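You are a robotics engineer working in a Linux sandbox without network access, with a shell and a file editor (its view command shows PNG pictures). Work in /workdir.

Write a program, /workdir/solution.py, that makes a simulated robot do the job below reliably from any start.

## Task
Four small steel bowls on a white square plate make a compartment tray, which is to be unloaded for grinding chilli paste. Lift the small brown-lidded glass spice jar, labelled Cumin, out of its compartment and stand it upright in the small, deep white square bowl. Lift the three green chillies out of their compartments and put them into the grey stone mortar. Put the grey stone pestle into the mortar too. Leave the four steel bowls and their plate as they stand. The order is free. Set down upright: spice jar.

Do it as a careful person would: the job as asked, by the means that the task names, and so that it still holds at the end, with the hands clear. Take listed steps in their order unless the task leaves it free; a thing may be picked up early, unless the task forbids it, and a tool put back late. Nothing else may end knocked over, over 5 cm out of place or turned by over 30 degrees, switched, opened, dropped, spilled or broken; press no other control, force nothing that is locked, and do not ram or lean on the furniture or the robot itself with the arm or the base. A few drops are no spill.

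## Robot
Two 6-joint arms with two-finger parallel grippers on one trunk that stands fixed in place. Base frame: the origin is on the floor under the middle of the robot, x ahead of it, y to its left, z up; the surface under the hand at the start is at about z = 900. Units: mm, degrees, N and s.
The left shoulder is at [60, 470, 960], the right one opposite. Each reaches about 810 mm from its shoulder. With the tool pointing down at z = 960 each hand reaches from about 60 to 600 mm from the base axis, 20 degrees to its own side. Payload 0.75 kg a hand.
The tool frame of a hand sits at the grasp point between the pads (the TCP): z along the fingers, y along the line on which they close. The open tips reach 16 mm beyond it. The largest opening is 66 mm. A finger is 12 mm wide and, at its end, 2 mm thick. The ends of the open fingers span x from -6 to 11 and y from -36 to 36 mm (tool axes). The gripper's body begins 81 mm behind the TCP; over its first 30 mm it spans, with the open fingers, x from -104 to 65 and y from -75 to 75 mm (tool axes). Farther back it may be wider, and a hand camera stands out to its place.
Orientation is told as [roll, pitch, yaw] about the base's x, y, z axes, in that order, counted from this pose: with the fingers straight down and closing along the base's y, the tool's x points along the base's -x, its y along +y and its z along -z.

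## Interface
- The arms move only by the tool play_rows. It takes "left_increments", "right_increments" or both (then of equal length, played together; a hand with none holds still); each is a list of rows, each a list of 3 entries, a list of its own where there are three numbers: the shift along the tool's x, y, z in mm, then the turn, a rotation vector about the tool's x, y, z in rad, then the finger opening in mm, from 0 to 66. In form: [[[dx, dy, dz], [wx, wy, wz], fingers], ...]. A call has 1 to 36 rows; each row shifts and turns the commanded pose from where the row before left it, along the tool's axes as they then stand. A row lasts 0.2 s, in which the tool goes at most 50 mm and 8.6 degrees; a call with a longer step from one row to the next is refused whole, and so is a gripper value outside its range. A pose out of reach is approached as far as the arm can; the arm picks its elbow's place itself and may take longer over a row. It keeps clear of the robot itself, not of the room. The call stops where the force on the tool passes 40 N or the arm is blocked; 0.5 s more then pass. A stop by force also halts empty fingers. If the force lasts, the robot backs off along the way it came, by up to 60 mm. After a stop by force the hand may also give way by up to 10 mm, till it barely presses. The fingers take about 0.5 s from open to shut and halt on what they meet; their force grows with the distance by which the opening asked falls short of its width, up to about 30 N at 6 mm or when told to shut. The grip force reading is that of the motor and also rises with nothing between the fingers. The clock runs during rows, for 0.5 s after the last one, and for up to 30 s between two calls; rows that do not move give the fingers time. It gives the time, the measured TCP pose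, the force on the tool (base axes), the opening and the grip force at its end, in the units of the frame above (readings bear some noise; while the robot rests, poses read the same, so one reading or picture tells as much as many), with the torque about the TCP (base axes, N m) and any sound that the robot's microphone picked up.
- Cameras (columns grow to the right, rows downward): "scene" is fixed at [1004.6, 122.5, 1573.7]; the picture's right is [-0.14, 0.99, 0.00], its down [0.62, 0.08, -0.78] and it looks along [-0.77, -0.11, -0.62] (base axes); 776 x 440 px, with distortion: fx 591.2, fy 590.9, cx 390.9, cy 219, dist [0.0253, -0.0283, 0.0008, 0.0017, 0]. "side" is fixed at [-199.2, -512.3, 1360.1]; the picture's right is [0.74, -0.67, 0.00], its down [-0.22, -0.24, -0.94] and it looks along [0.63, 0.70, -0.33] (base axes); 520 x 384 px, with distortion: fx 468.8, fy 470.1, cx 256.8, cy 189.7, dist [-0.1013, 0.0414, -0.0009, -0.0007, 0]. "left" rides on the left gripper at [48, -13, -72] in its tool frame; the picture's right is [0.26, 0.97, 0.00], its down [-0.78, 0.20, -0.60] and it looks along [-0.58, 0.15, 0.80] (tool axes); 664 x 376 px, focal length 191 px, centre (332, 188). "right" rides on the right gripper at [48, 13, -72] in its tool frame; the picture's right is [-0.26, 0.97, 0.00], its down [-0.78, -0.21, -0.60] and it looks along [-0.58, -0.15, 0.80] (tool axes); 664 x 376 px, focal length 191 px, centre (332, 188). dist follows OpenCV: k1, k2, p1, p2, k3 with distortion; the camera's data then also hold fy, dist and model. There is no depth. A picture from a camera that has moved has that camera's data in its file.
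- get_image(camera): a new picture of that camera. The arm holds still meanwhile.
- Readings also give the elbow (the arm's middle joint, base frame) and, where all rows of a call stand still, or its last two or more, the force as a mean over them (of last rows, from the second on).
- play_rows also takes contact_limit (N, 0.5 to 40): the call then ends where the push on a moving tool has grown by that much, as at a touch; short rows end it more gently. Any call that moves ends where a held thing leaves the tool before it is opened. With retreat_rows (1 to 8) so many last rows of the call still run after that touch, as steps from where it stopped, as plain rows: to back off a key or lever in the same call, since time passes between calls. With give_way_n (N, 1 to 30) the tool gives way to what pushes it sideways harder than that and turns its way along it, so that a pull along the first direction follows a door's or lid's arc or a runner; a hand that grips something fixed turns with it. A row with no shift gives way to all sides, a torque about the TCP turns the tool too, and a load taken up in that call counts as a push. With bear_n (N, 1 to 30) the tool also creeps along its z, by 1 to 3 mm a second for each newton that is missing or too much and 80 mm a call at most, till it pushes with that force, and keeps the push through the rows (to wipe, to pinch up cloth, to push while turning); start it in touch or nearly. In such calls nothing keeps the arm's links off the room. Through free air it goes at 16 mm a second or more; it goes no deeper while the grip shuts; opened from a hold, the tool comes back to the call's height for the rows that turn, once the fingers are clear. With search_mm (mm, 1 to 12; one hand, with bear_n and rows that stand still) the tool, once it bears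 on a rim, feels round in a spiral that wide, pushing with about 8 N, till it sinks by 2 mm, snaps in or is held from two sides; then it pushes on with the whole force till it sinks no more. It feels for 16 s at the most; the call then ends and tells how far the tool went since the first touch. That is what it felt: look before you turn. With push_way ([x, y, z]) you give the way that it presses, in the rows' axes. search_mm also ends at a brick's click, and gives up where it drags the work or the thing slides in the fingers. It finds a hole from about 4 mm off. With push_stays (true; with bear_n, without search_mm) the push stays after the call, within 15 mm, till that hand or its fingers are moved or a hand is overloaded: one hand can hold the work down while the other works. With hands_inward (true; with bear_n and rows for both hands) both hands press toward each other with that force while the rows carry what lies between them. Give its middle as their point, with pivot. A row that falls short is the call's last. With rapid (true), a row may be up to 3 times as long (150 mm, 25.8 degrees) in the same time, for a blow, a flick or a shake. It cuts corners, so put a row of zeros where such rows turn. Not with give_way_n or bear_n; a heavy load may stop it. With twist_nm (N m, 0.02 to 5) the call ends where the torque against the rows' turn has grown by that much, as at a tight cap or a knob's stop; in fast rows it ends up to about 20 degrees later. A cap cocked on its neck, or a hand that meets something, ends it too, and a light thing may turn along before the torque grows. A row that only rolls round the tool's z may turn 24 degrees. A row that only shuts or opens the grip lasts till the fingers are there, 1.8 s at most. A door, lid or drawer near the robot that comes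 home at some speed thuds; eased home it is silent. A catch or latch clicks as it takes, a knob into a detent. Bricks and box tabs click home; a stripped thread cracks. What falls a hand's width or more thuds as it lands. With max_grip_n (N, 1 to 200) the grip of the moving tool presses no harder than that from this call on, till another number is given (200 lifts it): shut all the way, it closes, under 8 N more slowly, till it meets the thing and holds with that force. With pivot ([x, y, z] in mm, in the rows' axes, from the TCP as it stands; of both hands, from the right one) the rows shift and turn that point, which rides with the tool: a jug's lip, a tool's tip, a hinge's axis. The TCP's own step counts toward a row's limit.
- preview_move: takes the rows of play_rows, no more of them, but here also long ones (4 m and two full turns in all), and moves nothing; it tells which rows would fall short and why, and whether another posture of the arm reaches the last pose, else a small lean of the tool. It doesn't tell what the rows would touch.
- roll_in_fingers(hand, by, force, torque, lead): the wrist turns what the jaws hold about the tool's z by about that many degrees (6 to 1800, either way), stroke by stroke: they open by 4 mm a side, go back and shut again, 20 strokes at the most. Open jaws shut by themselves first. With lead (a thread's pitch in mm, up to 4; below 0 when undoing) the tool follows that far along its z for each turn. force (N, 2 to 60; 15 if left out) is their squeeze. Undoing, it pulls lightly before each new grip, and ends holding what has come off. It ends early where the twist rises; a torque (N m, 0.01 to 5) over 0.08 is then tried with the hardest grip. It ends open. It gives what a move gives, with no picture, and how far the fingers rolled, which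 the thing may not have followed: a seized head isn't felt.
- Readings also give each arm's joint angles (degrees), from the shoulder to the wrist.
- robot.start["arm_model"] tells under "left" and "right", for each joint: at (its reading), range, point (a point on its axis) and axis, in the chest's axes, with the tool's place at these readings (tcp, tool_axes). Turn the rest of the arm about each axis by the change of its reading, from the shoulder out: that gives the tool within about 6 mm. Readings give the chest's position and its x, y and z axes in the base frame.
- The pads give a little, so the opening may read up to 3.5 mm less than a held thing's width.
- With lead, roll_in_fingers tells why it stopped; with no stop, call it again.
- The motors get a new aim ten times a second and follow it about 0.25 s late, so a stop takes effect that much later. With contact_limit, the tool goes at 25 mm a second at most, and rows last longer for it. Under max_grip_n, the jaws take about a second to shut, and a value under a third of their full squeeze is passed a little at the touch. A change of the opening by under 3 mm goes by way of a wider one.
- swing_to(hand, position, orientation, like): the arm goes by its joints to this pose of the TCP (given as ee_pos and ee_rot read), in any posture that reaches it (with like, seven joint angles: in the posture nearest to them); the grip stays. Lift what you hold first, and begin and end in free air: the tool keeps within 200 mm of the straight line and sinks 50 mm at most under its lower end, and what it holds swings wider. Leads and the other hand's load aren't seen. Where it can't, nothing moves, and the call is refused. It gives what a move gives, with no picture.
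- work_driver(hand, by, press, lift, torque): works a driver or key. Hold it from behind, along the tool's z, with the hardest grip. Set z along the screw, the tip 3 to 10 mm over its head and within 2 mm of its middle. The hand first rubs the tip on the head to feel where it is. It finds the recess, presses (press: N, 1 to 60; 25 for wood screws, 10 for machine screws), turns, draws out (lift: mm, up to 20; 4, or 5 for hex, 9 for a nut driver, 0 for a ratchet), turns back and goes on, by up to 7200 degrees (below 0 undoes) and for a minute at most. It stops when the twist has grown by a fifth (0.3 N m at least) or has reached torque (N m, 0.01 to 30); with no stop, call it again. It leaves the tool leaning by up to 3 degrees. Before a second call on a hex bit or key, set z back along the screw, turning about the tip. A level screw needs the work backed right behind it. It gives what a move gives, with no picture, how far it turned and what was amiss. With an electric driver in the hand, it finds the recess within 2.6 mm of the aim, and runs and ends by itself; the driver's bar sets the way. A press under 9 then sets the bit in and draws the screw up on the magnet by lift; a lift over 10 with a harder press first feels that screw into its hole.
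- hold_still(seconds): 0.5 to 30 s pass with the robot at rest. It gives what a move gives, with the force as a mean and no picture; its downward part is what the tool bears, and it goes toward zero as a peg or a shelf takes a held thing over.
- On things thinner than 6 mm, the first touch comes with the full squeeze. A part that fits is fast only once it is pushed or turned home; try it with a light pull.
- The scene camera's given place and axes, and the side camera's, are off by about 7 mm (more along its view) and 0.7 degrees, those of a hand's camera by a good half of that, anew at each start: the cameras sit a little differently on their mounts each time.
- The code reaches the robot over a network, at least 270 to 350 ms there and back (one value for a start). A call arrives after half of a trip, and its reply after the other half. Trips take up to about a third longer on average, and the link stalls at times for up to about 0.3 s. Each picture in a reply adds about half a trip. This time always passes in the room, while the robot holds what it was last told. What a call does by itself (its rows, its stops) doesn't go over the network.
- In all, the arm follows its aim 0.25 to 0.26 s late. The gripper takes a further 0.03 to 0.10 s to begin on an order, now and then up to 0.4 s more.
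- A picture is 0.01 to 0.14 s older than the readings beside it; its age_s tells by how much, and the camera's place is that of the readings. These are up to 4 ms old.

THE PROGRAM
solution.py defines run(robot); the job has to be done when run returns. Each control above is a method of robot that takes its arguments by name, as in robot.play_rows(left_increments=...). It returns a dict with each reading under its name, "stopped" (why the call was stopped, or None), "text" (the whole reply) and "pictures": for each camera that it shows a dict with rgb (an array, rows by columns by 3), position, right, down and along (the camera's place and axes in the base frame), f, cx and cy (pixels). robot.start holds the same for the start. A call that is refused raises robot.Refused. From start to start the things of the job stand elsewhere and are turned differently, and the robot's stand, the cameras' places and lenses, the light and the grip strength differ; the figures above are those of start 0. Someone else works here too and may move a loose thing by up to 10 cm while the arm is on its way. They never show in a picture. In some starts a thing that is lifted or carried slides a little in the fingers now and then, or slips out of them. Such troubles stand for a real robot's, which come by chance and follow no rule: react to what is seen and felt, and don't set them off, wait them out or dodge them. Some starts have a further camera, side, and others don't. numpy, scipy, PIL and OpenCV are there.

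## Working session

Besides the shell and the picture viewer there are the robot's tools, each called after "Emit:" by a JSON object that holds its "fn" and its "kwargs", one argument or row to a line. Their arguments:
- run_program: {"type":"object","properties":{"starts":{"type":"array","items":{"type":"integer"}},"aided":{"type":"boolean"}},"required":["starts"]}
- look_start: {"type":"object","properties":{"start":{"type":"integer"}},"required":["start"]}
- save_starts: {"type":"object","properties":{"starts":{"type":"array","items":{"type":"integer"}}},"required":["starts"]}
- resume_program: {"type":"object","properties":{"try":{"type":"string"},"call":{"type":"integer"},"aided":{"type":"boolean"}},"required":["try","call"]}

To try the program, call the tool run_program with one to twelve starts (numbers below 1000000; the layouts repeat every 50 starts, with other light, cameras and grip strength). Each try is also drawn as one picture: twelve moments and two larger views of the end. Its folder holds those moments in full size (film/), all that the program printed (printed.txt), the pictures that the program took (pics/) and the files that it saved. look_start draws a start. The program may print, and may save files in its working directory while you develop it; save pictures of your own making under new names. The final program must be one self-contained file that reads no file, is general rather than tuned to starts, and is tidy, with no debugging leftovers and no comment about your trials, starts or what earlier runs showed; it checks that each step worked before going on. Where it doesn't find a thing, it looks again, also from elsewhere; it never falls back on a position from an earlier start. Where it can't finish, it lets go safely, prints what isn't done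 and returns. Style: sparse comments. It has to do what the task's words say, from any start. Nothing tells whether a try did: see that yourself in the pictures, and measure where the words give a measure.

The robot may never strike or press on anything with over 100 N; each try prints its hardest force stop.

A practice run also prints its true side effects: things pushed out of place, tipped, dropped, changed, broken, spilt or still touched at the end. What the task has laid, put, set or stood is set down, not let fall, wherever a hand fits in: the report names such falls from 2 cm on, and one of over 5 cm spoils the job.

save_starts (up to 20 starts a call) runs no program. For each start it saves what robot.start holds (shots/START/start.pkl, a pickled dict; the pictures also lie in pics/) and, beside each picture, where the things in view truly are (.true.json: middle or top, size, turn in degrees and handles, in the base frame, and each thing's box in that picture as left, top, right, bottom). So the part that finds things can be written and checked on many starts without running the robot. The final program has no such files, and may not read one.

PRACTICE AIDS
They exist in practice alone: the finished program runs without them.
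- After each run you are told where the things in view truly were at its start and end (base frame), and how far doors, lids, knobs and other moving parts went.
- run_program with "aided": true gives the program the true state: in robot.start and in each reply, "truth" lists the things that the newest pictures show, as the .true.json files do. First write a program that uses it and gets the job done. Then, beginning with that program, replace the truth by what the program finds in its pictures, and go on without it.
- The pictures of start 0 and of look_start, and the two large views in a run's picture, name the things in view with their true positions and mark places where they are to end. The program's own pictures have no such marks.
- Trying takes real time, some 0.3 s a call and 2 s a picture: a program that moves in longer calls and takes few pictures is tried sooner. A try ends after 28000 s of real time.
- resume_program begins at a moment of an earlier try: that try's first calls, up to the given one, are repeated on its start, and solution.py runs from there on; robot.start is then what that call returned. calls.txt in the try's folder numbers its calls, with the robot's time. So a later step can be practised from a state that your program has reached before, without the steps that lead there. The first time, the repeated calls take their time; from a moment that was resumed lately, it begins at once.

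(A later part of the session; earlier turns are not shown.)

```bash
cd /workdir; for d in runs/010*; do echo "== $d"; grep -E 'SETBACK|MOVED|STOCK|FINAL|END|Error|RELAY' $d/log.txt | cut -c1-150; done
```

```text
== runs/010_start10
  82 STOCK missing None loose ['jar', 'chilli', 'chilli', 'chilli', 'pestle'] placed []
 311 SETBACK the mortar is not to be seen
 323 SETBACK the right hand cannot bring the chilli into the mortar
 323 SETBACK there is no room to lay the chilli down
 382 STOCK missing None loose [] placed []
 436 STOCK missing None loose [] placed []
 445 FINAL spice jar [ -2.   2. 953.] t 0 [903.0, 1003.0]
 445 FINAL chilli [-25.  23. 971.] t 46 [920.0, 1022.0]
 445 FINAL chilli [-14. -40. 984.] t 101 [921.0, 1047.0]
 445 FINAL chilli [-61. -77. 943.] t 129 [889.0, 998.0]
 445 FINAL pestle [-97. 172. 919.] t 0 [900.0, 939.0]
 445 END cpu 32
== runs/010_start11
  77 STOCK missing None loose ['jar', 'chilli', 'chilli', 'chilli', 'pestle'] placed []
 346 STOCK missing None loose ['chilli', 'pestle'] placed ['chilli', 'chilli']
 404 STOCK missing None loose ['chilli', 'pestle'] placed ['jar', 'chilli', 'chilli']
 572 STOCK missing None loose ['pestle'] placed ['chilli', 'chilli', 'chilli']
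 632 STOCK missing None loose ['pestle'] placed ['chilli', 'chilli', 'chilli']
 671 SETBACK the pestle has slipped from the fingers
 729 STOCK missing None loose ['pestle'] placed ['chilli', 'chilli', 'chilli']
 789 STOCK missing None loose ['pestle'] placed ['jar', 'chilli', 'chilli', 'chilli']
 854 SETBACK the left arm stopped: stopped in row 8 (left hand): the held thing left the tool; the commanded pose is now the measured one
 906 STOCK missing None loose ['pestle'] placed ['chilli', 'chilli', 'chilli']
 966 STOCK missing None loose ['pestle'] placed ['jar', 'chilli', 'chilli', 'chilli']
 966 SETBACK no hand can take the pestle as it lies
1039 STOCK missing None loose ['pestle'] placed ['chilli', 'chilli', 'chilli']
1100 STOCK missing None loose ['pestle'] placed ['jar', 'chilli', 'chilli', 'chilli']
1100 SETBACK no hand can take the pestle as it lies
1173 STOCK missing None loose ['pestle'] placed ['chilli', 'chilli', 'chilli']
1233 STOCK missing None loose ['pestle'] placed ['chilli', 'chilli', 'chilli']
1233 SETBACK no hand can take the pestle as it lies
1304 STOCK missing None loose ['pestle'] placed ['chilli', 'chilli', 'chilli']
1365 STOCK missing None loose ['pestle'] placed ['jar', 'chilli', 'chilli', 'chilli']
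1382 FINAL spice jar [  0.  -4. 953.] t 0 [903.0, 1003.0]
1382 FINAL chilli [  3.  14. 959.] t 142 [913.0, 1005.0]
1382 FINAL chilli [ 17.   3. 963.] t 36 [918.0, 1007.0]
1382 FINAL chilli [  -3.  -22. 1008.] t 59 [950.0, 1065.0]
1382 FINAL pestle [ 32.  95. 916.] t 108 [887.0, 945.0]
1382 END cpu 288
== runs/010_start2
  73 STOCK missing None loose ['jar', 'chilli', 'chilli', 'chilli', 'pestle'] placed []
 318 STOCK missing None loose ['pestle'] placed ['jar', 'chilli', 'chilli', 'chilli']
 426 STOCK missing None loose [] placed ['jar', 'chilli', 'chilli', 'chilli', 'pestle']
 440 FINAL spice jar [  1.   2. 953.] t 0 [903.0, 1003.0]
 440 FINAL chilli [-26.  12. 966.] t 119 [913.0, 1019.0]
 440 FINAL chilli [ 19.  -1. 966.] t 81 [915.0, 1017.0]
 440 FINAL chilli [  7. -32. 968.] t 123 [914.0, 1022.0]
 440 FINAL pestle [  8.  11. 999.] t 77 [921.0, 1077.0]
 440 END cpu 41
== runs/010_start3
  78 STOCK missing None loose ['jar', 'chilli', 'chilli', 'chilli', 'pestle'] placed []
 282 SETBACK the mortar is not to be seen
 308 SETBACK the mortar is not to be seen
 383 STOCK missing None loose ['pestle'] placed ['chilli', 'chilli']
 440 STOCK missing None loose ['pestle'] placed ['chilli', 'chilli']
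 556 STOCK missing None loose [] placed ['chilli', 'chilli', 'chilli', 'pestle']
 615 STOCK missing None loose [] placed ['chilli', 'chilli', 'chilli', 'pestle']
 630 FINAL spice jar [ -6.  -7. 953.] t 0 [903.0, 1003.0]
 630 FINAL chilli [-32.  16. 977.] t 117 [917.0, 1036.0]
 630 FINAL chilli [ 11.  19. 968.] t 71 [914.0, 1023.0]
 630 FINAL chilli [-394. -161.   54.] t 157 [40.0, 67.0]
 630 FINAL pestle [-30.   2. 983.] t 137 [916.0, 1050.0]
 630 END cpu 59
== runs/010_start4
  76 STOCK missing None loose ['jar', 'chilli', 'chilli', 'chilli', 'pestle'] placed []
 358 STOCK missing None loose ['jar', 'chilli', 'pestle'] placed ['chilli', 'chilli']
 382 SETBACK the jar is not where it was seen
 437 STOCK missing None loose ['jar', 'chilli', 'pestle'] placed ['chilli', 'chilli']
 532 MOVED square bowl [3. 6. 0.] yaw 176.0 174.0 v84
 721 STOCK missing None loose ['pestle'] placed ['chilli', 'chilli', 'chilli']
 782 STOCK missing None loose ['pestle'] placed ['chilli', 'chilli', 'chilli']
 895 STOCK missing None loose [] placed ['chilli', 'chilli', 'chilli', 'pestle']
 955 STOCK missing None loose [] placed ['chilli', 'chilli', 'chilli', 'pestle']
 972 FINAL spice jar [  4.  -5. 937.] t 103 [896.0, 977.0]
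 972 FINAL chilli [ 23.  -2. 965.] t 80 [916.0, 1015.0]
 972 FINAL chilli [ 19. -23. 971.] t 78 [917.0, 1025.0]
 972 FINAL chilli [ 16.  14. 970.] t 96 [918.0, 1023.0]
 972 FINAL pestle [-33.  22. 993.] t 121 [917.0, 1068.0]
 972 END cpu 203
== runs/010_start5
  73 STOCK missing None loose ['jar', 'chilli', 'chilli', 'pestle'] placed []
 134 STOCK missing None loose ['jar', 'chilli', 'chilli', 'chilli', 'pestle'] placed []
 393 STOCK missing None loose ['pestle'] placed ['jar', 'chilli', 'chilli', 'chilli']
 505 STOCK missing None loose [] placed ['jar', 'chilli', 'chilli', 'chilli', 'pestle']
 518 FINAL spice jar [ -1.  -6. 953.] t 0 [903.0, 1003.0]
 518 FINAL chilli [ 31.  17. 972.] t 51 [919.0, 1026.0]
 518 FINAL chilli [ 13. -12. 962.] t 39 [916.0, 1008.0]
 518 FINAL chilli [ -3.  19. 960.] t 141 [913.0, 1006.0]
 518 FINAL pestle [ 21. -17. 993.] t 50 [929.0, 1057.0]
 518 END cpu 53
```

```bash
cd /workdir && sed -n '5,200p' runs/010_start3/log.txt | awk '$1<390' | grep -v 'move \(release\|deliver\)\|release at' | cut -c1-210 | sed 's/  */ /g'
```

```text
 78 right [-0.8 -0.1 0.1 2. -0.2 -4.5] [-0.3 -2.8 -0.9]
 78 left [ 0.3 0.3 -0.4 -1. 0.8 -1.3] [ 0.3 2.8 -1.2]
 78 find bowl v17/12 | 0.80 bowl(335,57,900) err[-1,0,0] | 0.25 
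 78 find mortar v17/12 | 0.45 mortar(518,39,900) err[-1,1,0]
 78 find jar v17/12 | 0.55 jar(400,-123,957) az0 el90 err[-3,0,0] y-90 t0 z907-1007 | 0.18 
 78 find chilli v17/12 | 0.80 chilli(499,-126,941) az-84 el-2 err[2,-3,-8] y-90 t1 z938-961 | 0.72 chilli(497,-219,949) az-89 el0 err[0,-2,0] y-90 t1 z939-958 | 0.70 chilli(402,-218,952) az-89 el0 err[-1,-1,
 78 inside chilli | 0.01 | 0.01 | 0.00 
 78 find pestle v17/12 | 0.55 pestle(396,274,921) az-6 el2 err[-1,1,2] y-6 t0 z900-939 | 0.26 
 78 inside pestle | 0.17 
 78 STOCK missing None loose ['jar', 'chilli', 'chilli', 'chilli', 'pestle'] placed []
 78 PICK jar(400,-123,957) az0 el90 err[-3,0,0] y-90 t0 z907-1007
 78 plan right 5 12 [ 46. 3. 118. -0. 9. 0.] 0.1s
 102 inspect v19 0.47 jar(401,-124,959) az0 el90 err[-2,-1,2] y-90 t0 z907-1007 0.55/1.0 0.58/1.0
 102 plan right -5 12 [ 46. 3. 118. 0. 9. -0.] 0.1s
 108 pick v20 0.51 jar(410,-117,955) az-71 el89 err[7,6,-2] y-90 t0 z907-1007 0.49/1.0 0.33/1.0 0.68/1.0
 111 move pick miss [ 0.3 0.1 -0.4] g 65.9 F13
 111 pick v21 0.45 jar(410,-117,956) az-56 el89 err[7,6,-1] y-90 t0 z907-1007 0.28/1.0 0.60/1.0 0.57/1.0
 114 move pick miss [-0.5 -1.2 1.5] g 65.9 F13
 116 grip 0.0 -> 38.6 [ 410.1 -117.1 975. ]
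 119 move pick miss [-0.4 0.4 -6.4] g 38.6 F11
 119 check_load v22 0.21 jar(414,-115,1023) az-98 el89 err[12,8,6] y-89 t1 z967-1068 0.24/0.7
 119 place [63. 22. 93. -0. 14. 0.] [334.4 56.9 970.1] jar(335,58,951) az-104 el88
 123 check_load v23 0.24 jar(342,61,1058) az-106 el87 err[11,13,8] y-73 t2 z1000-1101 0.34/0.9
 123 find bowl v24/1 | 0.46 bowl(335,57,900) err[-1,0,0] | 0.22 
 123 place [63. 22. 91. -0. 17. 0.] [334.4 57. 970.1] jar(335,57,951) az15 el89
 129 move set_down miss [ 0.1 1.8 -0. ] g 38.6 F6
 132 grip 52.6 -> 52.6 [334.5 58.6 969.7]
 135 PICK chilli(499,-126,941) az-84 el-2 err[2,-3,-8] y-90 t1 z938-961
 135 plan right 35 -10 [ 39. 42. 47. -0. 85. -56.] 0.7s
 147 inspect v26 0.78 chilli(495,-125,947) az-90 el5 err[-2,-2,-2] y-90 t1 z938-961 0.87/1.0 0.93/1.0
 147 plan right 32 -10 [ 44. 38. 55. -13. 79. -45.] 1.6s
 152 pick v27 0.79 chilli(495,-127,947) az-89 el4 err[-2,-4,-2] y-90 t1 z938-961 0.77/1.0 0.89/1.0 0.86/0.8
 155 move pick miss [-0.6 1.6 2.5] g 32.2 F7
 155 pick v28 0.83 chilli(496,-126,946) az-89 el3 err[-1,-3,-3] y-90 t1 z938-961 0.89/1.0 0.87/0.8 0.86/0.9
 158 move pick miss [ 0.4 -0.4 -1.3] g 32.2 F25
 160 grip 0.0 -> 13.9 [ 495.4 -115.6 949.4]
 162 move pick miss [ 1.5 -1.8 2.6] g 13.9 F23
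 162 check_load v29 0.60 chilli(496,-131,1015) az-89 el0 err[0,-5,-7] y-90 t6 z1006-1038 0.77/0.7
 162 place [48. 44. 51. 0. 31. -0.] [533.6 56. 992.5] chilli(533,55,977) az-129 el-51
 167 check_load v30 0.61 chilli(526,48,1071) az-126 el-65 err[1,1,-9] y-135 t66 z1018-1142 0.79/0.7
 167 find mortar v31/1 | 0.27 mortar(519,37,900) err[0,-1,0]
 167 place [48. 41. 58. 0. 25. -0.] [529.5 49.9 990.2] chilli(529,50,974) az-127 el-59
 173 move set_down miss [0.5 1.1 2.3] g 13.9 F23
 176 grip 27.9 -> 28.0 [530.1 51.5 992.4]
 180 PICK chilli(402,-218,952) az-89 el0 err[-1,-1,3] y-90 t1 z939-959
 180 plan right 18 -20 [ 44. 25. 75. -11. 90. -46.] 1.4s
 193 inspect v33 0.84 chilli(402,-222,955) az-90 el0 err[-1,-5,6] y-90 t1 z939-959 0.98/1.0 0.99/1.0
 193 plan right 3 -20 [ 46. 28. 72. -16. 96. -43.] 1.1s
 198 pick v34 0.77 chilli(402,-220,954) az-90 el0 err[-1,-3,5] y-90 t1 z939-959 0.90/1.0 0.96/1.0 0.79/0.8
 201 move pick miss [-0.6 -0.4 1.9] g 29.9 F17
 201 pick v35 0.81 chilli(403,-220,951) az-90 el0 err[0,-3,2] y-90 t1 z939-959 0.95/1.0 0.79/0.8 0.92/1.0
 204 move pick miss [-0.7 0.4 -3.7] g 29.9 F13
 205 move settle miss [ 0.2 -0.4 -0.9] g 29.9 F12
 208 grip 0.0 -> 11.2 [ 403.3 -196.1 955.7]
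 211 move pick miss [1.7 0. 4.2] g 11.2 F7
 211 check_load v36 0.71 chilli(405,-234,1018) az-88 el-20 err[0,-17,-6] y-90 t2 z1014-1035 0.91/0.8
 211 place [49. 27. 79. -0. 14. -0.] [ 482. 20.3 1019.1] chilli(487,25,980) az42 el-76
 216 check_load v37 0.72 chilli(487,25,1084) az43 el-76 err[2,-1,-20] y-129 t82 z1042-1166 0.91/0.8
 216 find mortar v38/1 | 0.29 mortar(519,37,900) err[0,-1,0]
 216 place [49. 26. 79. 0. 14. -1.] [ 482.3 19.4 1021.2] chilli(488,25,980) az42 el-76
 223 move set_down miss [-0.9 -0.7 4.4] g 11.2 F8
 226 grip 25.2 -> 25.2 [ 480.7 18.8 1024.8]
 229 PICK chilli(497,-219,949) az-89 el0 err[18,-3,4] y-90 t168 z934-956
 229 plan right 29 -10 [ 38. 36. 59. -18. 90. -50.] 1.8s
 240 inspect v40 0.70 chilli(474,-221,952) az-90 el1 err[-5,-5,7] y-90 t168 z934-956 0.68/1.0 0.95/1.0
 240 plan right 27 -32 [ 39. 33. 62. -12. 88. -49.] 2.1s
 245 pick v41 0.81 chilli(476,-221,944) az-89 el0 err[-3,-5,-1] y-90 t168 z934-956 0.92/1.0 0.94/1.0 0.83/1.0
 249 move pick miss [-0.8 0.2 -0. ] g 27.7 F25
 249 pick v42 0.79 chilli(478,-221,939) az-89 el0 err[-1,-5,-6] y-90 t168 z934-956 0.92/1.0 0.81/1.0 0.95/0.9
 251 move pick miss [ 1. -0.3 1.8] g 27.8 F8
 253 grip 0.0 -> 11.1 [ 477.5 -187.6 945.2]
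 256 move pick miss [-1.5 -1.2 -4.6] g 11.0 F8
 256 check_load v43 0.67 chilli(478,-227,1000) az-82 el-3 err[2,-11,-8] y-87 t166 z992-1024 0.91/0.5
 256 place [ 46. 28. 94. -0. -26. 14.] [ 510.7 -10.4 1016.8] chilli(516,2,979) az92 el-82
 262 check_load v44 0.67 chilli(520,3,1091) az65 el-77 err[9,6,-10] y158 t94 z1039-1164 0.87/0.6
 262 find mortar v45/1
 276 find mortar v48/3 | 0.14 mortar(558,23,900) err[39,-15,0] | 0.08 
 282 find mortar v50/5 | 0.12 | 0.11 
 282 SETBACK the mortar is not to be seen
 282 place [ 45. 29. 93. -0. -26. 9.] [ 517.6 -10.5 1015.5] chilli(529,3,979) az41 el-78
 288 check_load v51 0.66 chilli(528,2,1088) az47 el-80 err[10,6,-11] y178 t94 z1036-1161 0.87/0.6
 288 find mortar v52/1
 301 find mortar v55/3
 308 find mortar v57/5 | 0.16 mortar(653,-383,900) err[134,-421,0] | 0.12 
 308 SETBACK the mortar is not to be seen
 308 place [ 59. 4. 115. -0. 43. 148.] [ 267.4 -128.3 919.3] chilli(265,-90,908) az97 el-1
 318 move lay_aside miss [-1. 0.3 -0.6] g 10.9 F7
 320 move set_down miss [0.2 1.1 0.4] g 10.9 F8
 322 REPLY None [('heard', 'thud')] 66.0 24.8 [396.4, 67.6, 1167.6] [267.5, -125.1, 918.9]
 322 grip 24.9 -> 24.8 [ 267.7 -128.1 918.1]
 327 grip 38.8 -> 38.7 [ 263.2 -137.3 1017.8]
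 383 find bowl v69/12 | 0.24 bowl(648,277,900) err[312,220,0]
 383 find mortar v69/12 | 0.42 mortar(518,39,900) err[-1,1,0] | 0.07 
 383 find chilli v69/12 | 0.55 chilli(532,58,969) az-128 el-46 err[0,4,0] y-134 t53 z914-1025 | 0.29 chilli(544,39,940) az111 el50 err[12,-15,-29] y-134 t53 z914-1025 | 0.17 | 0.15 
 383 inside chilli | 0.54 chilli(533,59,970) az-130 el-46 err[1,5,1] y-134 t53 z914-1025 | 0.33 chilli(504,65,985) az-17 el-34 err[-28,11,16] y-134 t53 z914-1025 | 0.27 chilli(482,77,1007) az-51 el-48 err[1,5
 383 find pestle v69/12 | 0.52 pestle(397,274,921) az-6 el1 err[0,1,2] y-6 t0 z900-939 | 0.30 
 383 inside pestle | 0.16 
 383 STOCK missing None loose ['pestle'] placed ['chilli', 'chilli']
```

```bash
cd /workdir && cat > dev/L <<'EOF'
#!/bin/bash
# L run from to
awk -v a=$2 -v b=$3 '$1>=a && $1<=b' /workdir/runs/$1/log.txt | grep -v 'move \(release\|deliver\)\|release at'"${4:+\\|$4}" | sed 's/  */ /g' | cut -c1-${W:-170}
EOF
chmod +x dev/L; dev/L 010_start4 95 135 'plan'; echo ...; W=230 dev/L 010_start4 358 545 'inside\|pestle\|move pick'; grep -h PICK.chilli runs/010*/log.txt | cut -c1-100
```

```text
 99 inspect v19 0.66 jar(407,-125,960) az0 el90 err[4,-2,3] y-90 t0 z907-1007 0.76/1.0 0.74/1.0
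 102 pick v20 0.66 jar(407,-126,961) az-86 el89 err[4,-3,4] y-90 t0 z907-1007 0.72/1.0 0.66/1.0 0.76/1.0
 106 move pick miss [-1.7 1. 1. ] g 65.8 F18
 106 pick v21 0.63 jar(408,-127,962) az-45 el89 err[5,-4,5] y-90 t0 z907-1007 0.58/1.0 0.72/1.0 0.71/1.0
 110 move pick miss [-1. -0.6 -0.2] g 65.8 F25
 112 grip 0.0 -> 40.6 [ 407. -127.1 976.9]
 114 move pick miss [ 0.8 -0.4 -7.6] g 40.6 F31
 114 check_load v22 0.35 jar(406,-122,1021) az117 el85 err[5,-1,1] y-90 t5 z967-1072 0.49/0.6
 114 place [-57. 2. 120. 1. 8. -1.] [314.7 69.1 969.4] jar(315,71,951) az-92 el89
 125 check_load v23 0.41 jar(318,67,1053) az-69 el89 err[6,-5,6] y-88 t1 z996-1097 0.58/0.9
 125 find bowl v24/1
...
 358 find bowl v62/12 | 0.38 bowl(319,74,900) err[7,4,0] | 0.24 
 358 find mortar v62/12 | 0.42 mortar(521,31,900) err[3,1,0] | 0.07 
 358 find jar v62/12 | 0.33 jar(334,56,973) az131 el29 err[27,-25,20] y-88 t0 z903-1003 | 0.21 
 358 find chilli v62/12 | 0.56 chilli(498,30,989) az-103 el1 err[-1,-1,0] y-104 t162 z977-1000 | 0.50 chilli(511,19,973) az-148 el37 err[-18,2,12] y9 t57 z914-1009 | 0.34 chilli(526,47,965) az130 el42 err[14,-6,1] y-130 t130 z913-
 358 PICK jar(334,56,973) az131 el29 err[27,-25,20] y-88 t0 z903-1003
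 358 plan left 11 12 [-57. 10. 97. 0. 48. 168.] 0.1s
 382 inspect v64 0.27 jar(334,53,970) az132 el30 err[27,-28,17] y-88 t0 z903-1003 0.68/1.0 0.04/1.0
 382 SETBACK the jar is not where it was seen
 437 find bowl v76/12 | 0.39 bowl(320,74,900) err[8,4,0] | 0.26 
 437 find mortar v76/12 | 0.42 mortar(522,31,900) err[4,1,0] | 0.08 
 437 find jar v76/12 | 0.33 jar(333,56,974) az130 el29 err[26,-25,21] y-88 t0 z903-1003 | 0.21 
 437 find chilli v76/12 | 0.55 chilli(497,30,990) az-103 el1 err[-2,-1,1] y-104 t162 z977-1000 | 0.34 chilli(564,17,983) az-50 el-48 err[35,0,22] y9 t57 z914-1009 | 0.34 chilli(554,23,983) az-38 el-23 err[25,6,22] y9 t57 z914-1009
 437 PICK jar(333,56,974) az130 el29 err[26,-25,21] y-88 t0 z903-1003
 437 plan left 12 12 [-60. 8. 100. 11. 43. 168.] 0.1s
 462 inspect v78 0.32 jar(334,51,969) az129 el29 err[27,-30,16] y-88 t0 z903-1003 0.70/1.0 0.12/1.0
 462 plan left 14 42 [-60. 4. 104. 11. 43. 167.] 0.1s
 467 pick v79 0.44 jar(333,53,970) az128 el29 err[26,-28,17] y-88 t0 z903-1003 0.70/1.0 0.25/1.0 0.51/1.0
 469 pick v80 0.46 jar(333,52,969) az128 el29 err[26,-29,16] y-88 t0 z903-1003 0.24/1.0 0.53/1.0 0.52/1.0
 474 grip 0.0 -> 39.7 [307.9 83.6 990.5]
 477 check_load v81 0.00 jar(332,60,1040) az128 el21 err[24,-26,21] y-88 t8 z966-1073 -0.28/0.6
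 477 place [-56. 5. 102. -0. 41. 0.] [320.9 73. 996.4] jar(321,73,951) az160 el88
 485 check_load v82 0.00 jar(320,73,1046) az-175 el88 err[-17,28,-25] y72 t60 z1020-1122 -0.15/0.6
 485 find bowl v83/1 | 0.50 bowl(313,71,900) err[1,1,0] | 0.31 
 485 place [-56. 6. 100. -0. 44. 0.] [321. 72.9 996.4] jar(320,75,951) az-109 el88
 491 move set_down miss [-0.4 -0.6 1.4] g 39.6 F6
 493 grip 53.6 -> 53.6 [320.8 72.9 997.3]
 496 PICK chilli(497,30,990) az-103 el1 err[-2,-1,1] y-104 t162 z977-1000
 496 plan left 84 5 [ -41. 40. 46. -15. 69. -112.] 39.9s
 532 MOVED square bowl [3. 6. 0.] yaw 176.0 174.0 v84
 537 inspect v85 0.69 chilli(501,32,987) az-103 el-2 err[2,1,-2] y-104 t162 z977-1000 0.83/1.0 0.79/1.0
 537 plan right 141 5 [ 40. 39. 58. 42. 48. 126.] 40.0s
 153 PICK chilli(544,-75,952) az-87 el2 err[-3,-2,3] y-90 t1 z938-961
 202 PICK chilli(452,-170,955) az-87 el-5 err[-1,-3,6] y-90 t0 z939-959
 250 PICK chilli(544,-166,955) az-81 el-11 err[13,1,9] y-94 t125 z931-961
 134 PICK chilli(545,-178,947) az-87 el2 err[-2,-5,-2] y-90 t1 z938-961
 188 PICK chilli(450,-270,954) az-84 el-10 err[-3,-3,5] y-90 t2 z939-960
 239 PICK chilli(543,-269,954) az-81 el-10 err[14,-2,8] y-90 t134 z931-960
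 404 PICK chilli(519,-268,908) az-114 el7 err[0,-1,-2] y-113 t58 z895-925
 129 PICK chilli(496,-123,944) az-87 el1 err[-1,0,-5] y-90 t1 z938-961
 173 PICK chilli(403,-219,948) az-87 el-4 err[0,-2,-1] y-90 t1 z939-959
 219 PICK chilli(497,-221,948) az-88 el-2 err[19,-6,3] y-92 t174 z934-955
 135 PICK chilli(499,-126,941) az-84 el-2 err[2,-3,-8] y-90 t1 z938-961
 180 PICK chilli(402,-218,952) az-89 el0 err[-1,-1,3] y-90 t1 z939-959
 229 PICK chilli(497,-219,949) az-89 el0 err[18,-3,4] y-90 t168 z934-956
 156 PICK chilli(500,-132,947) az-88 el3 err[3,-9,-2] y-90 t1 z938-961
 207 PICK chilli(406,-220,952) az-87 el-4 err[3,-3,3] y-90 t1 z939-959
 260 PICK chilli(500,-221,950) az-85 el-6 err[18,-4,4] y-92 t121 z931-961
 496 PICK chilli(497,30,990) az-103 el1 err[-2,-1,1] y-104 t162 z977-1000
 189 PICK chilli(496,-123,950) az-89 el3 err[-1,0,1] y-90 t1 z938-961
 249 PICK chilli(406,-218,953) az-89 el0 err[3,-1,4] y-90 t0 z939-959
 294 PICK chilli(498,-221,953) az-85 el-7 err[17,-7,9] y-89 t169 z932-957
```

```bash
cd /workdir && dev/L 010_start11 633 672; dev/L 010_start11 790 860; python3 - <<'EOF'
import cv2,glob,numpy as np
ims=[]
for s in (4,11,10,5):
    im=cv2.imread(f'/workdir/runs/010_start{s}/film.png'); ims.append(im[618:980,:640])
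cv2.imwrite('/workdir/dev/g1.png',np.vstack([np.hstack(ims[:2]),np.hstack(ims[2:])]))
EOF
```

```text
 658 inspect v104 0.65 pestle(470,204,920) az23 el2 err[-2,4,1] y24 t0 z900-939 0.79/1.0 0.76/1.0
 658 plan left -8 -18 [-40. 27. 80. 13. 73. 113.] 0.5s
 661 pick v105 0.65 pestle(471,203,918) az23 el2 err[-1,3,-1] y24 t0 z900-939 0.78/1.0 0.74/1.0 0.70/0.8
 665 move pick miss [ 0.8 -1.8 0.3] g 52.2 F6
 665 pick v106 0.65 pestle(470,202,918) az23 el2 err[-2,2,-1] y24 t0 z900-939 0.72/1.0 0.69/0.8 0.70/0.7
 667 move pick miss [-0.7 -2. -1. ] g 52.2 F7
 668 grip 0.0 -> 25.6 [450.7 192. 917.5]
 671 move pick miss [ 1.7 -0.1 -2.4] g 0.3 F7
 671 SETBACK the pestle has slipped from the fingers
 816 inspect v132 0.68 pestle(440,231,920) az31 el2 err[-2,2,5] y30 t144 z882-948 0.83/1.0 0.80/1.0
 816 plan left -8 -18 [-40. 20. 91. 13. 69. 104.] 0.6s
 821 pick v133 0.69 pestle(440,229,918) az31 el2 err[-2,0,3] y30 t144 z882-948 0.82/1.0 0.78/1.0 0.72/0.8
 824 move pick miss [-0.3 -1.5 0.6] g 51.9 F6
 824 pick v134 0.68 pestle(440,229,918) az31 el2 err[-2,0,3] y30 t144 z882-948 0.77/1.0 0.72/0.8 0.69/0.7
 826 move pick miss [-0.6 0.4 0.5] g 51.9 F7
 828 grip 0.0 -> 26.0 [422.3 219.4 919. ]
 831 move pick miss [ 0.9 0.8 -7. ] g 26.0 F11
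 831 check_load v135 0.42 pestle(442,230,981) az31 el3 err[-1,1,3] y29 t143 z945-1010 0.56/0.5
 831 place [-44. 29. 92. -0. -27. 3.] [ 533.4 21.8 1022.2] pestle(537,20,1002) az-10 el-85
 839 check_load v136 0.38 pestle(538,18,1099) az14 el-87 err[-4,5,4] y30 t91 z1018-1172 0.52/0.5
 839 find mortar v137/1 | 0.21 mortar(551,2,900) err[-2,3,0] | 0.08 
 839 place [-43. 29. 91. 0. -24. -5.] [ 540.4 28.5 1018.6] pestle(542,24,1002) az-127 el-85
 846 move set_down miss [ 8.5 15.5 61.3] g 26.1 F28
 848 grip 40.1 -> 42.3 [ 543.3 34. 1026.1]
 854 REPLY stopped in row 8 (left hand): the held thing left the tool; the commanded pose is now the measured one [('heard', 'thud')] 39.8 65.6 [541.0, 128.7, 1143.9] [42
 854 SETBACK the left arm stopped: stopped in row 8 (left hand): the held thing left the tool; the commanded pose is now the measured one
```

View /workdir/dev/g1.png

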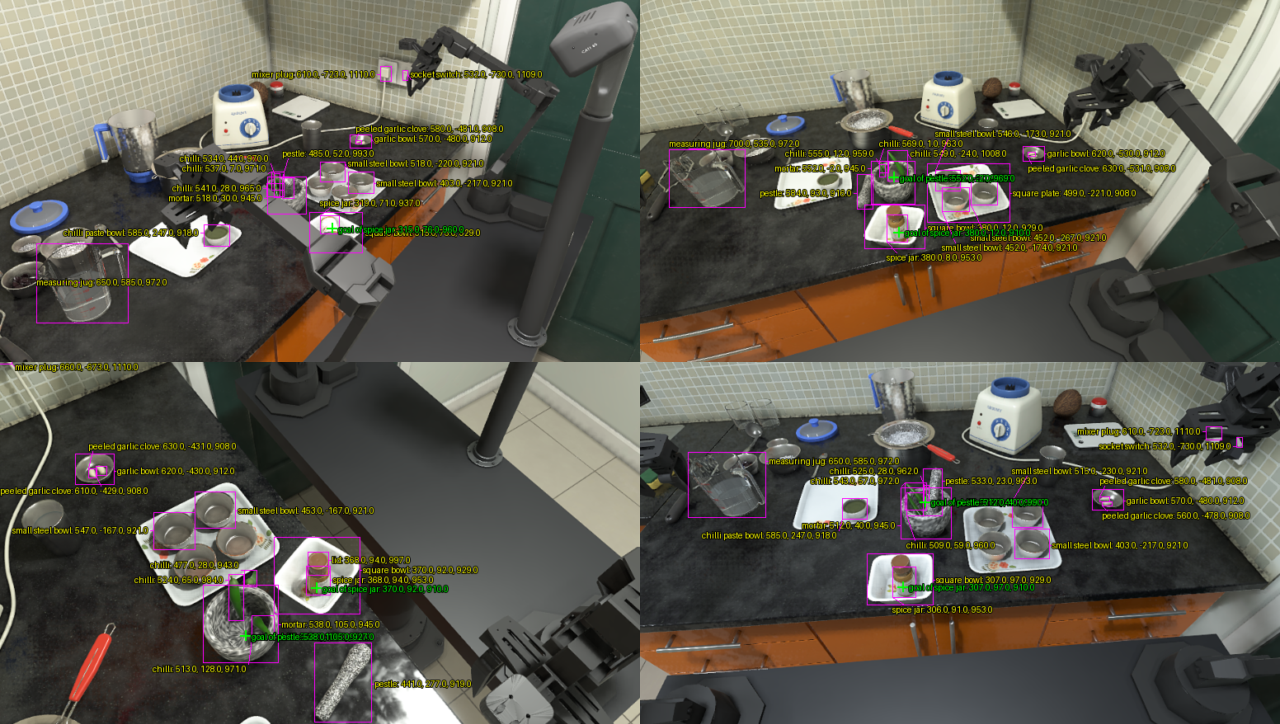

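```bash
cd /workdir && wc -l src/*.py dev/*.py && cat src/a_geometry.py src/b_arm.py
```

```text
   151 src/a_geometry.py
   172 src/b_arm.py
   185 src/c_eye.py
   197 src/d_see.py
   144 src/e_plan.py
   356 src/f_job.py
    70 dev/aided1.py
    21 dev/an1.py
     8 dev/c.py
    11 dev/c2.py
    15 dev/c3.py
    50 dev/cal.py
     8 dev/e.py
    16 dev/exp1.py
    20 dev/ft.py
    10 dev/grid.py
    68 dev/h.py
    36 dev/kin.py
     8 dev/lg.py
    20 dev/m1.py
    15 dev/m2.py
    42 dev/man.py
    42 dev/man2.py
     6 dev/mg.py
    29 dev/mkdata.py
    11 dev/mont.py
    31 dev/ov.py
     9 dev/ov2.py
    21 dev/p1.py
     8 dev/p2.py
    36 dev/rect.py
    81 dev/spy.py
     3 dev/stub.py
    29 dev/survey1.py
    30 dev/t1.py
    20 dev/t10.py
    18 dev/t2.py
    13 dev/t3.py
     4 dev/t4.py
    16 dev/t5.py
    21 dev/t6.py
    26 dev/t7.py
    41 dev/t8.py
    24 dev/t9.py
    11 dev/t_cov.py
    24 dev/t_plan.py
    12 dev/tab.py
  2189 total
"""Unload the compartment tray: jar into the square bowl, chillies and pestle into the mortar.

Lengths are in mm and angles in degrees, in the base frame unless named otherwise.
"""
from collections import namedtuple
from functools import cached_property
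from itertools import product

import cv2
import numpy as np
from scipy.ndimage import distance_transform_edt, gaussian_filter, map_coordinates, maximum_filter
from scipy.optimize import least_squares
from scipy.spatial.transform import Rotation

COUNTER = 900.0
UP = np.array([0.0, 0.0, 1.0])
OPEN = 66.0


class Setback(Exception):
    """A step did not work out; the scene has to be looked at again."""


# ---------------------------------------------------------------- geometry

def rot(axes, angles):
    return Rotation.from_euler(axes, angles, degrees=True).as_matrix()


def spin(vector):
    return Rotation.from_rotvec(vector).as_matrix()


def norm(v):
    return np.linalg.norm(v, axis=-1)


def unit(v):
    return v / np.maximum(norm(v), 1e-9)[..., None]


def lattice(*values):
    return np.stack(np.meshgrid(*values, indexing="ij"), -1).reshape(-1, len(values)).astype(float)


def heading(azimuth, elevation=0.0):
    a, e = np.broadcast_arrays(np.radians(azimuth), np.radians(elevation))
    return np.stack([np.cos(a) * np.cos(e), np.sin(a) * np.cos(e), np.sin(e)], -1)


def frame_along(axis):
    x = unit(np.cross(np.where(np.abs(axis[..., 2:]) < 0.9, UP, [0.0, 1.0, 0.0]), axis))
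    return np.stack([x, np.cross(axis, x), axis], -1)


def sample(image, pixels, outside=0.0):
    return map_coordinates(image, [pixels[..., 1], pixels[..., 0]], order=1, cval=outside)


class Shape:
    """A (radius, height) outline swept round the z axis, or round a rectangle if `core` is given."""
    CELL, MARGIN = 0.5, 50.0

    def __init__(self, outline, core=(0.0, 0.0)):
        self.outline, self.core = np.array(outline, float), np.array(core, float)
        self.low, self.high = self.outline[:, 1].min(), self.outline[:, 1].max()
        self.radius = self.outline[:, 0].max() - self.core.min() + norm(self.core)
        self.origin = np.array([0.0, self.low - self.MARGIN])
        size = (self.outline.max(0) + self.MARGIN - self.origin) / self.CELL
        solid = np.zeros(size[::-1].astype(int), np.uint8)
        cv2.fillPoly(solid, [np.round((self.outline - self.origin) / self.CELL).astype(np.int32)], 1)
        field = distance_transform_edt(1 - solid) - distance_transform_edt(solid) + solid
        self.field = cv2.GaussianBlur(field * self.CELL, (0, 0), 0.8)

    def distance(self, local):
        d = np.abs(local[..., :2]) - self.core
        radius = norm(np.maximum(d, 0)) + np.minimum(d.max(-1), 0) + self.core.min()
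        cells = (np.stack([radius, local[..., 2]], -1) - self.origin) / self.CELL
        inside = np.clip(cells, 0, np.array(self.field.shape[::-1]) - 1)
        return sample(self.field, inside) + norm(cells - inside) * self.CELL

    def width_at(self, height):
        return 2 * self.CELL * np.sum(self.field[int((height - self.origin[1]) / self.CELL)] < 0)

    @cached_property
    def surface(self):
        run = np.r_[0, np.cumsum(norm(np.diff(self.outline, axis=0)))]
        at = np.union1d(run, np.arange(0, run[-1], 12.0))
        radius, height = (np.interp(at, run, column)[:, None, None] for column in self.outline.T)
        ring = heading(np.arange(15, 360, 30))
        points = ring * (radius - self.core.min()) + np.sign(ring) * np.r_[self.core, 0] + UP * height
        return points.reshape(-1, 3)


SHAPES = {
    "chilli": Shape([(0, -61), (2.2, -57), (4, -45), (5.7, -30), (6.9, -15), (7.6, 0), (7.8, 15),
                     (7.8, 34), (5, 41), (2, 45), (2, 62), (0, 62)]),
    "pestle": Shape([(0, -75.5), (9, -75.5), (12.5, -71), (13.2, -65), (13.4, -10), (13.8, 0), (16.3, 20),
                     (19.5, 48), (17.5, 60), (14, 70), (8, 75.5), (0, 75.5)]),
    "jar": Shape([(0, -51.5), (21.5, -51.5), (21.5, 21), (17, 31), (19.5, 33.5), (19.5, 51.5), (0, 51.5)]),
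    "mortar": Shape([(0, 0), (42, 0), (45, 15), (58, 35), (64, 60), (63, 88), (61, 90), (52, 90), (50, 86),
                     (46, 50), (36, 31), (22, 22), (0, 21)]),
    "bowl": Shape([(0, 0), (38, 0), (56, 53), (62, 54), (62, 57), (53, 57), (36, 3), (0, 3)], (47.5, 42)),
    "compartment": Shape([(0, 0), (29, 0), (37, 37), (40, 37), (40, 40), (35, 40), (27, 7), (0, 7)]),
}


def bow(station):
    return np.minimum(((station + 8) / 50) ** 2, 2)


class Thing:
    """A shape at one pose or at many. A rod's own z runs to its thick end, the jar's to its lid."""

    def __init__(self, kind, centre, frame=np.eye(3), bend=(0.0, 0.0)):
        self.kind, self.shape = kind, SHAPES[kind]
        self.centre, self.frame, self.bend = np.array(centre, float), np.array(frame), np.array(bend, float)

    @property
    def axis(self):
        return self.frame[..., 2]

    def point(self, station):
        return self.centre + station * self.axis + bow(station) * np.sum(self.frame[..., :2] * self.bend, -1)

    def reversed(self):
        return Thing(self.kind, self.centre, self.frame * [1, -1, -1], self.bend * [1, -1])

    def __getitem__(self, index):
        return Thing(self.kind, self.centre[index], self.frame[index])

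    def varied(self, changes):
        """One or many copies, each changed by a shift, a rotation vector in degrees and a bend."""
        return Thing(self.kind, self.centre + changes[..., :3], spin(np.radians(changes[..., 3:6])) @ self.frame,
                     self.bend + changes[..., 6:])

    def moved(self, shift, turn):
        return Thing(self.kind, shift + turn @ self.centre, turn @ self.frame, self.bend)

    def local(self, points):
        local = (points - self.centre) @ self.frame
        if self.bend.any():
            local[..., :2] -= self.bend * bow(local[..., 2:])
        return local

    def distance(self, points):
        return self.shape.distance(self.local(points))

    def surface(self):
        return self.centre + self.shape.surface @ self.frame.T


# ---------------------------------------------------------------- arms

UPPER_ARM, FOREARM, HAND, ELBOW_KINK = 305.86, 300.0, 199.74, 11.23
JOINT_LOW = np.array([-110, -60, 45, -60, -30, -168])  # with a straighter elbow, friction reads as a collision
JOINT_HIGH = np.array([110, 64, 150, 60, 122, 168])


def joint_lag(q, play):
    """How far the soft joints rest behind their command; `play`, from -1 to 1, tells which way they last turned."""
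    upper, forearm, hand = np.sin(np.radians([q[1] + ELBOW_KINK, q[1] + q[2], q[1] + q[2] + q[4]]))
    weight = 0.76 * upper + 0.38 * forearm
    return play * [0.1, 0.55 + 0.6 * weight, 0.4, 0, 0.24, 0.12] - [0, 1.6 * weight, 0.4, 0, 0.2 * hand, 0]


def hand_spheres(side, opening):
    """The gripper as spheres (x, y, z, radius) in its tool frame; the fingers lie ahead of z = -75."""
    spheres = [(54, 14 * side, -80, 12), (38, 14 * side, -88, 6), (-83, 0, -108, 30)]
    spheres += [(0, 0, z, 34) for z in (-130, -165, -200)]
    spheres += [(s * (30 - abs(y) / 5), y, z, 3) for s, y, z in product((-1, 1), range(-72, 73, 24), (-81, -103))]
    for z, back, front in ((16, -2, 7), (8, -5, 9), (0, -7, 11), (-12, -11, 14), (-28, -17, 17),
                           (-45, -23, 24), (-68, -20, 18)):
        faces = (0.09 * (16 - z), min(2 + 0.45 * (16 - z), 27))
        spheres += [(x, s * (opening / 2 + y), z, 0) for s, x, y in product((-1, 1), (back, front), faces)]
    return np.array(spheres, float)


class Arm:
    """Kinematics and motion of one arm. Joint angles are the true ones: reading plus `offset`."""

    def __init__(self, robot, name):
        self.robot, self.name = robot, name
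        self.side = 1 if name == "right" else -1
        start = robot.start
        self.shoulder = np.add(start["arm_model"][name]["point"][1], start["chest position"])
        self.offset, self.drift = np.zeros(6), np.zeros(3)
        self.read(start)
        self.command = self.forward(self.read_joints - [0, 0.5, 0.4, 0, 0, 0])
        self.grip = OPEN
        self.play = np.zeros(6)
        self.trim = np.zeros(3)
        self.load = None

    def read(self, reply):
        s = self.side
        self.read_joints = np.delete(reply[self.name + "_joint angles"], 2) * [s, 1, 1, s, 1, s]
        self.read_pose = (np.array(reply[self.name + "_ee_pos"], float),
                          rot("xyz", reply[self.name + "_ee_rot"]) @ np.diag([-1.0, 1.0, -1.0]))
        self.opening = reply[self.name + "_grip_width"]
        self.force = np.array(reply[self.name + "_force"], float)

    @property
    def joints(self):
        return self.read_joints + self.offset

    @property
    def pose(self):
        return self.corrected(self.read_joints, *self.read_pose)

    @property
    def holding(self):
        return self.load is not None and self.opening > 2.5

    def corrected(self, read_joints, position, frame):
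        p0, r0 = self.forward(read_joints)
        p1, r1 = self.forward(read_joints + self.offset)
        return p1 + r1 @ r0.T @ (position + self.drift - p0), r1 @ r0.T @ frame

    def take(self, thing):
        position, frame = self.pose
        self.load = thing.moved(-frame.T @ position, frame.T)

    def displace(self, shift):
        self.shoulder, self.drift = self.shoulder + shift, self.drift + shift

    def chain(self, q):
        """The joints' axes, a point on each of them, and the tool's frame."""
        waist = rot("z", q[0])
        forearm = waist @ rot("y", q[1] + q[2])
        tool = forearm @ rot("ZYZ", q[3:])
        elbow = self.shoulder + waist @ rot("y", q[1] + ELBOW_KINK) @ UP * UPPER_ARM
        wrist = elbow + forearm[:, 2] * FOREARM
        axes = [UP, waist[:, 1], waist[:, 1], forearm[:, 2], forearm @ rot("z", q[3])[:, 1], tool[:, 2]]
        return np.array(axes), np.array([self.shoulder, self.shoulder, elbow, wrist, wrist, wrist]), tool

    def forward(self, q):
        _, points, tool = self.chain(q)
        return points[-1] + tool[:, 2] * HAND, tool

    def inverse(self, position, frame):
        """Joint angles for one or many tool poses, and whether they lie within the arm's range."""
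        wrist = position - frame[..., 2] * HAND - self.shoulder
        span = np.clip(norm(wrist), 50, UPPER_ARM + FOREARM - 0.01)
        waist = np.degrees(np.arctan2(wrist[..., 1], wrist[..., 0]))
        upper = np.degrees(np.arccos(unit(wrist)[..., 2])
                           - np.arccos((UPPER_ARM ** 2 + span ** 2 - FOREARM ** 2) / (2 * UPPER_ARM * span)))
        fold = np.degrees(np.arccos((span ** 2 - UPPER_ARM ** 2 - FOREARM ** 2) / (2 * UPPER_ARM * FOREARM)))
        m = rot("zy", np.stack([-waist, -upper - fold], -1)) @ frame
        twist = (np.degrees(np.arctan2(m[..., 1, 2], m[..., 0, 2])) + 90) % 180 - 90
        m = rot("zy", np.stack([-twist, 0 * twist], -1)) @ m
        q = np.stack([waist, upper - ELBOW_KINK, fold + ELBOW_KINK, twist,
                      np.degrees(np.arctan2(m[..., 0, 2], m[..., 2, 2])),
                      np.degrees(np.arctan2(m[..., 1, 0], m[..., 1, 1]))], -1)
        return q, np.all((q > JOINT_LOW) & (q < JOINT_HIGH), -1)

    def bearing(self, point):
        d = point - self.shoulder
        return np.degrees(np.arctan2(d[..., 1], d[..., 0]))

    def raised(self, q, height):
        """The same posture swung up about the shoulder, which never leaves the arm's reach."""
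        lever = norm((self.forward(q)[0] - self.shoulder)[:2])
        return q - np.degrees(height / lever) * np.eye(6)[1]

    def shifted(self, q, shift):
        position, frame = self.forward(q)
        moved, reached = self.inverse(position + shift, frame)
        smooth = reached and moved[2] > min(q[2], 54) and np.abs(moved - q)[3] < 20
        return moved if smooth else self.raised(q, norm(shift))

    def body(self, q):
        """Spheres (x, y, z, radius) that fill the hand and the forearm."""
        position, frame = self.forward(q)
        hand = hand_spheres(self.side, self.opening)
        forearm = np.linspace(*self.chain(q)[1][2:4], 8)
        return np.r_[np.c_[position + hand[:, :3] @ frame.T, hand[:, 3]], np.c_[forearm, [40] * 8]]

    def play_rows(self, rows, **options):
        for i in range(0, len(rows), 36):
            reply = self.robot.play_rows(**{self.name + "_increments": rows[i:i + 36]}, **options)
            self.read(reply)
            if reply["stopped"]:
                self.command, self.trim = self.read_pose, np.zeros(3)
                raise Setback(f"the {self.name} arm stopped: {reply['stopped']}")

    def set_grip(self, opening, wait=1, **options):
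        self.grip = float(np.clip(opening, 0, OPEN))
        self.play_rows([[[0, 0, 0], [0, 0, 0], self.grip]] * wait, **options)

    def move(self, *waypoints, step=36.0, free=True, **options):
        """Go through joint waypoints, leading the joints by their friction."""
        path = np.array([self.joints, *waypoints])
        lever = max(norm(self.forward(q)[0] - self.shoulder) for q in path)
        cost = np.radians([lever, lever, 480, 290, 290, 290])
        run = np.r_[0, np.cumsum(norm(np.diff(path, axis=0) * cost) + 1e-6)]
        count = int(np.ceil(run[-1] / step)) + 2
        pace = np.minimum(np.minimum(np.arange(count), np.arange(count)[::-1]) + 0.6, 2.5)
        marks = np.cumsum(pace) / pace.sum() * run[-1]
        rows, last = [], path[0]
        for q in np.stack([np.interp(marks, run, column) for column in path.T], -1):
            self.play = np.clip(self.play + (q - last) / 0.4, -1, 1)
            position, frame = self.forward(q - self.offset + joint_lag(q, self.play))
            rows += self.rows_to(position - self.drift + self.trim, frame)
            last = q
        self.play_rows(rows + [[[0, 0, 0], [0, 0, 0], self.grip]], **options)
        if free:
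            self.trim = np.clip(self.trim + 0.8 * (self.forward(last)[0] - self.pose[0]), -20, 20)

    def rows_to(self, position, frame):
        start, axes = self.command
        turn = Rotation.from_matrix(axes.T @ frame).as_rotvec()
        count = int(max(norm(position - start) / 48, np.degrees(norm(turn)) / 8.3)) + 1
        self.command = position, frame
        return [[((position - start) @ axes @ spin(turn * i / count) / count).tolist(),
                 (turn / count).tolist(), self.grip] for i in range(count)]

    def settle(self, q, tolerance=3.0):
        for _ in range(2):
            if norm(self.forward(q)[0] - self.pose[0]) < tolerance:
                break
            self.move(q)
```

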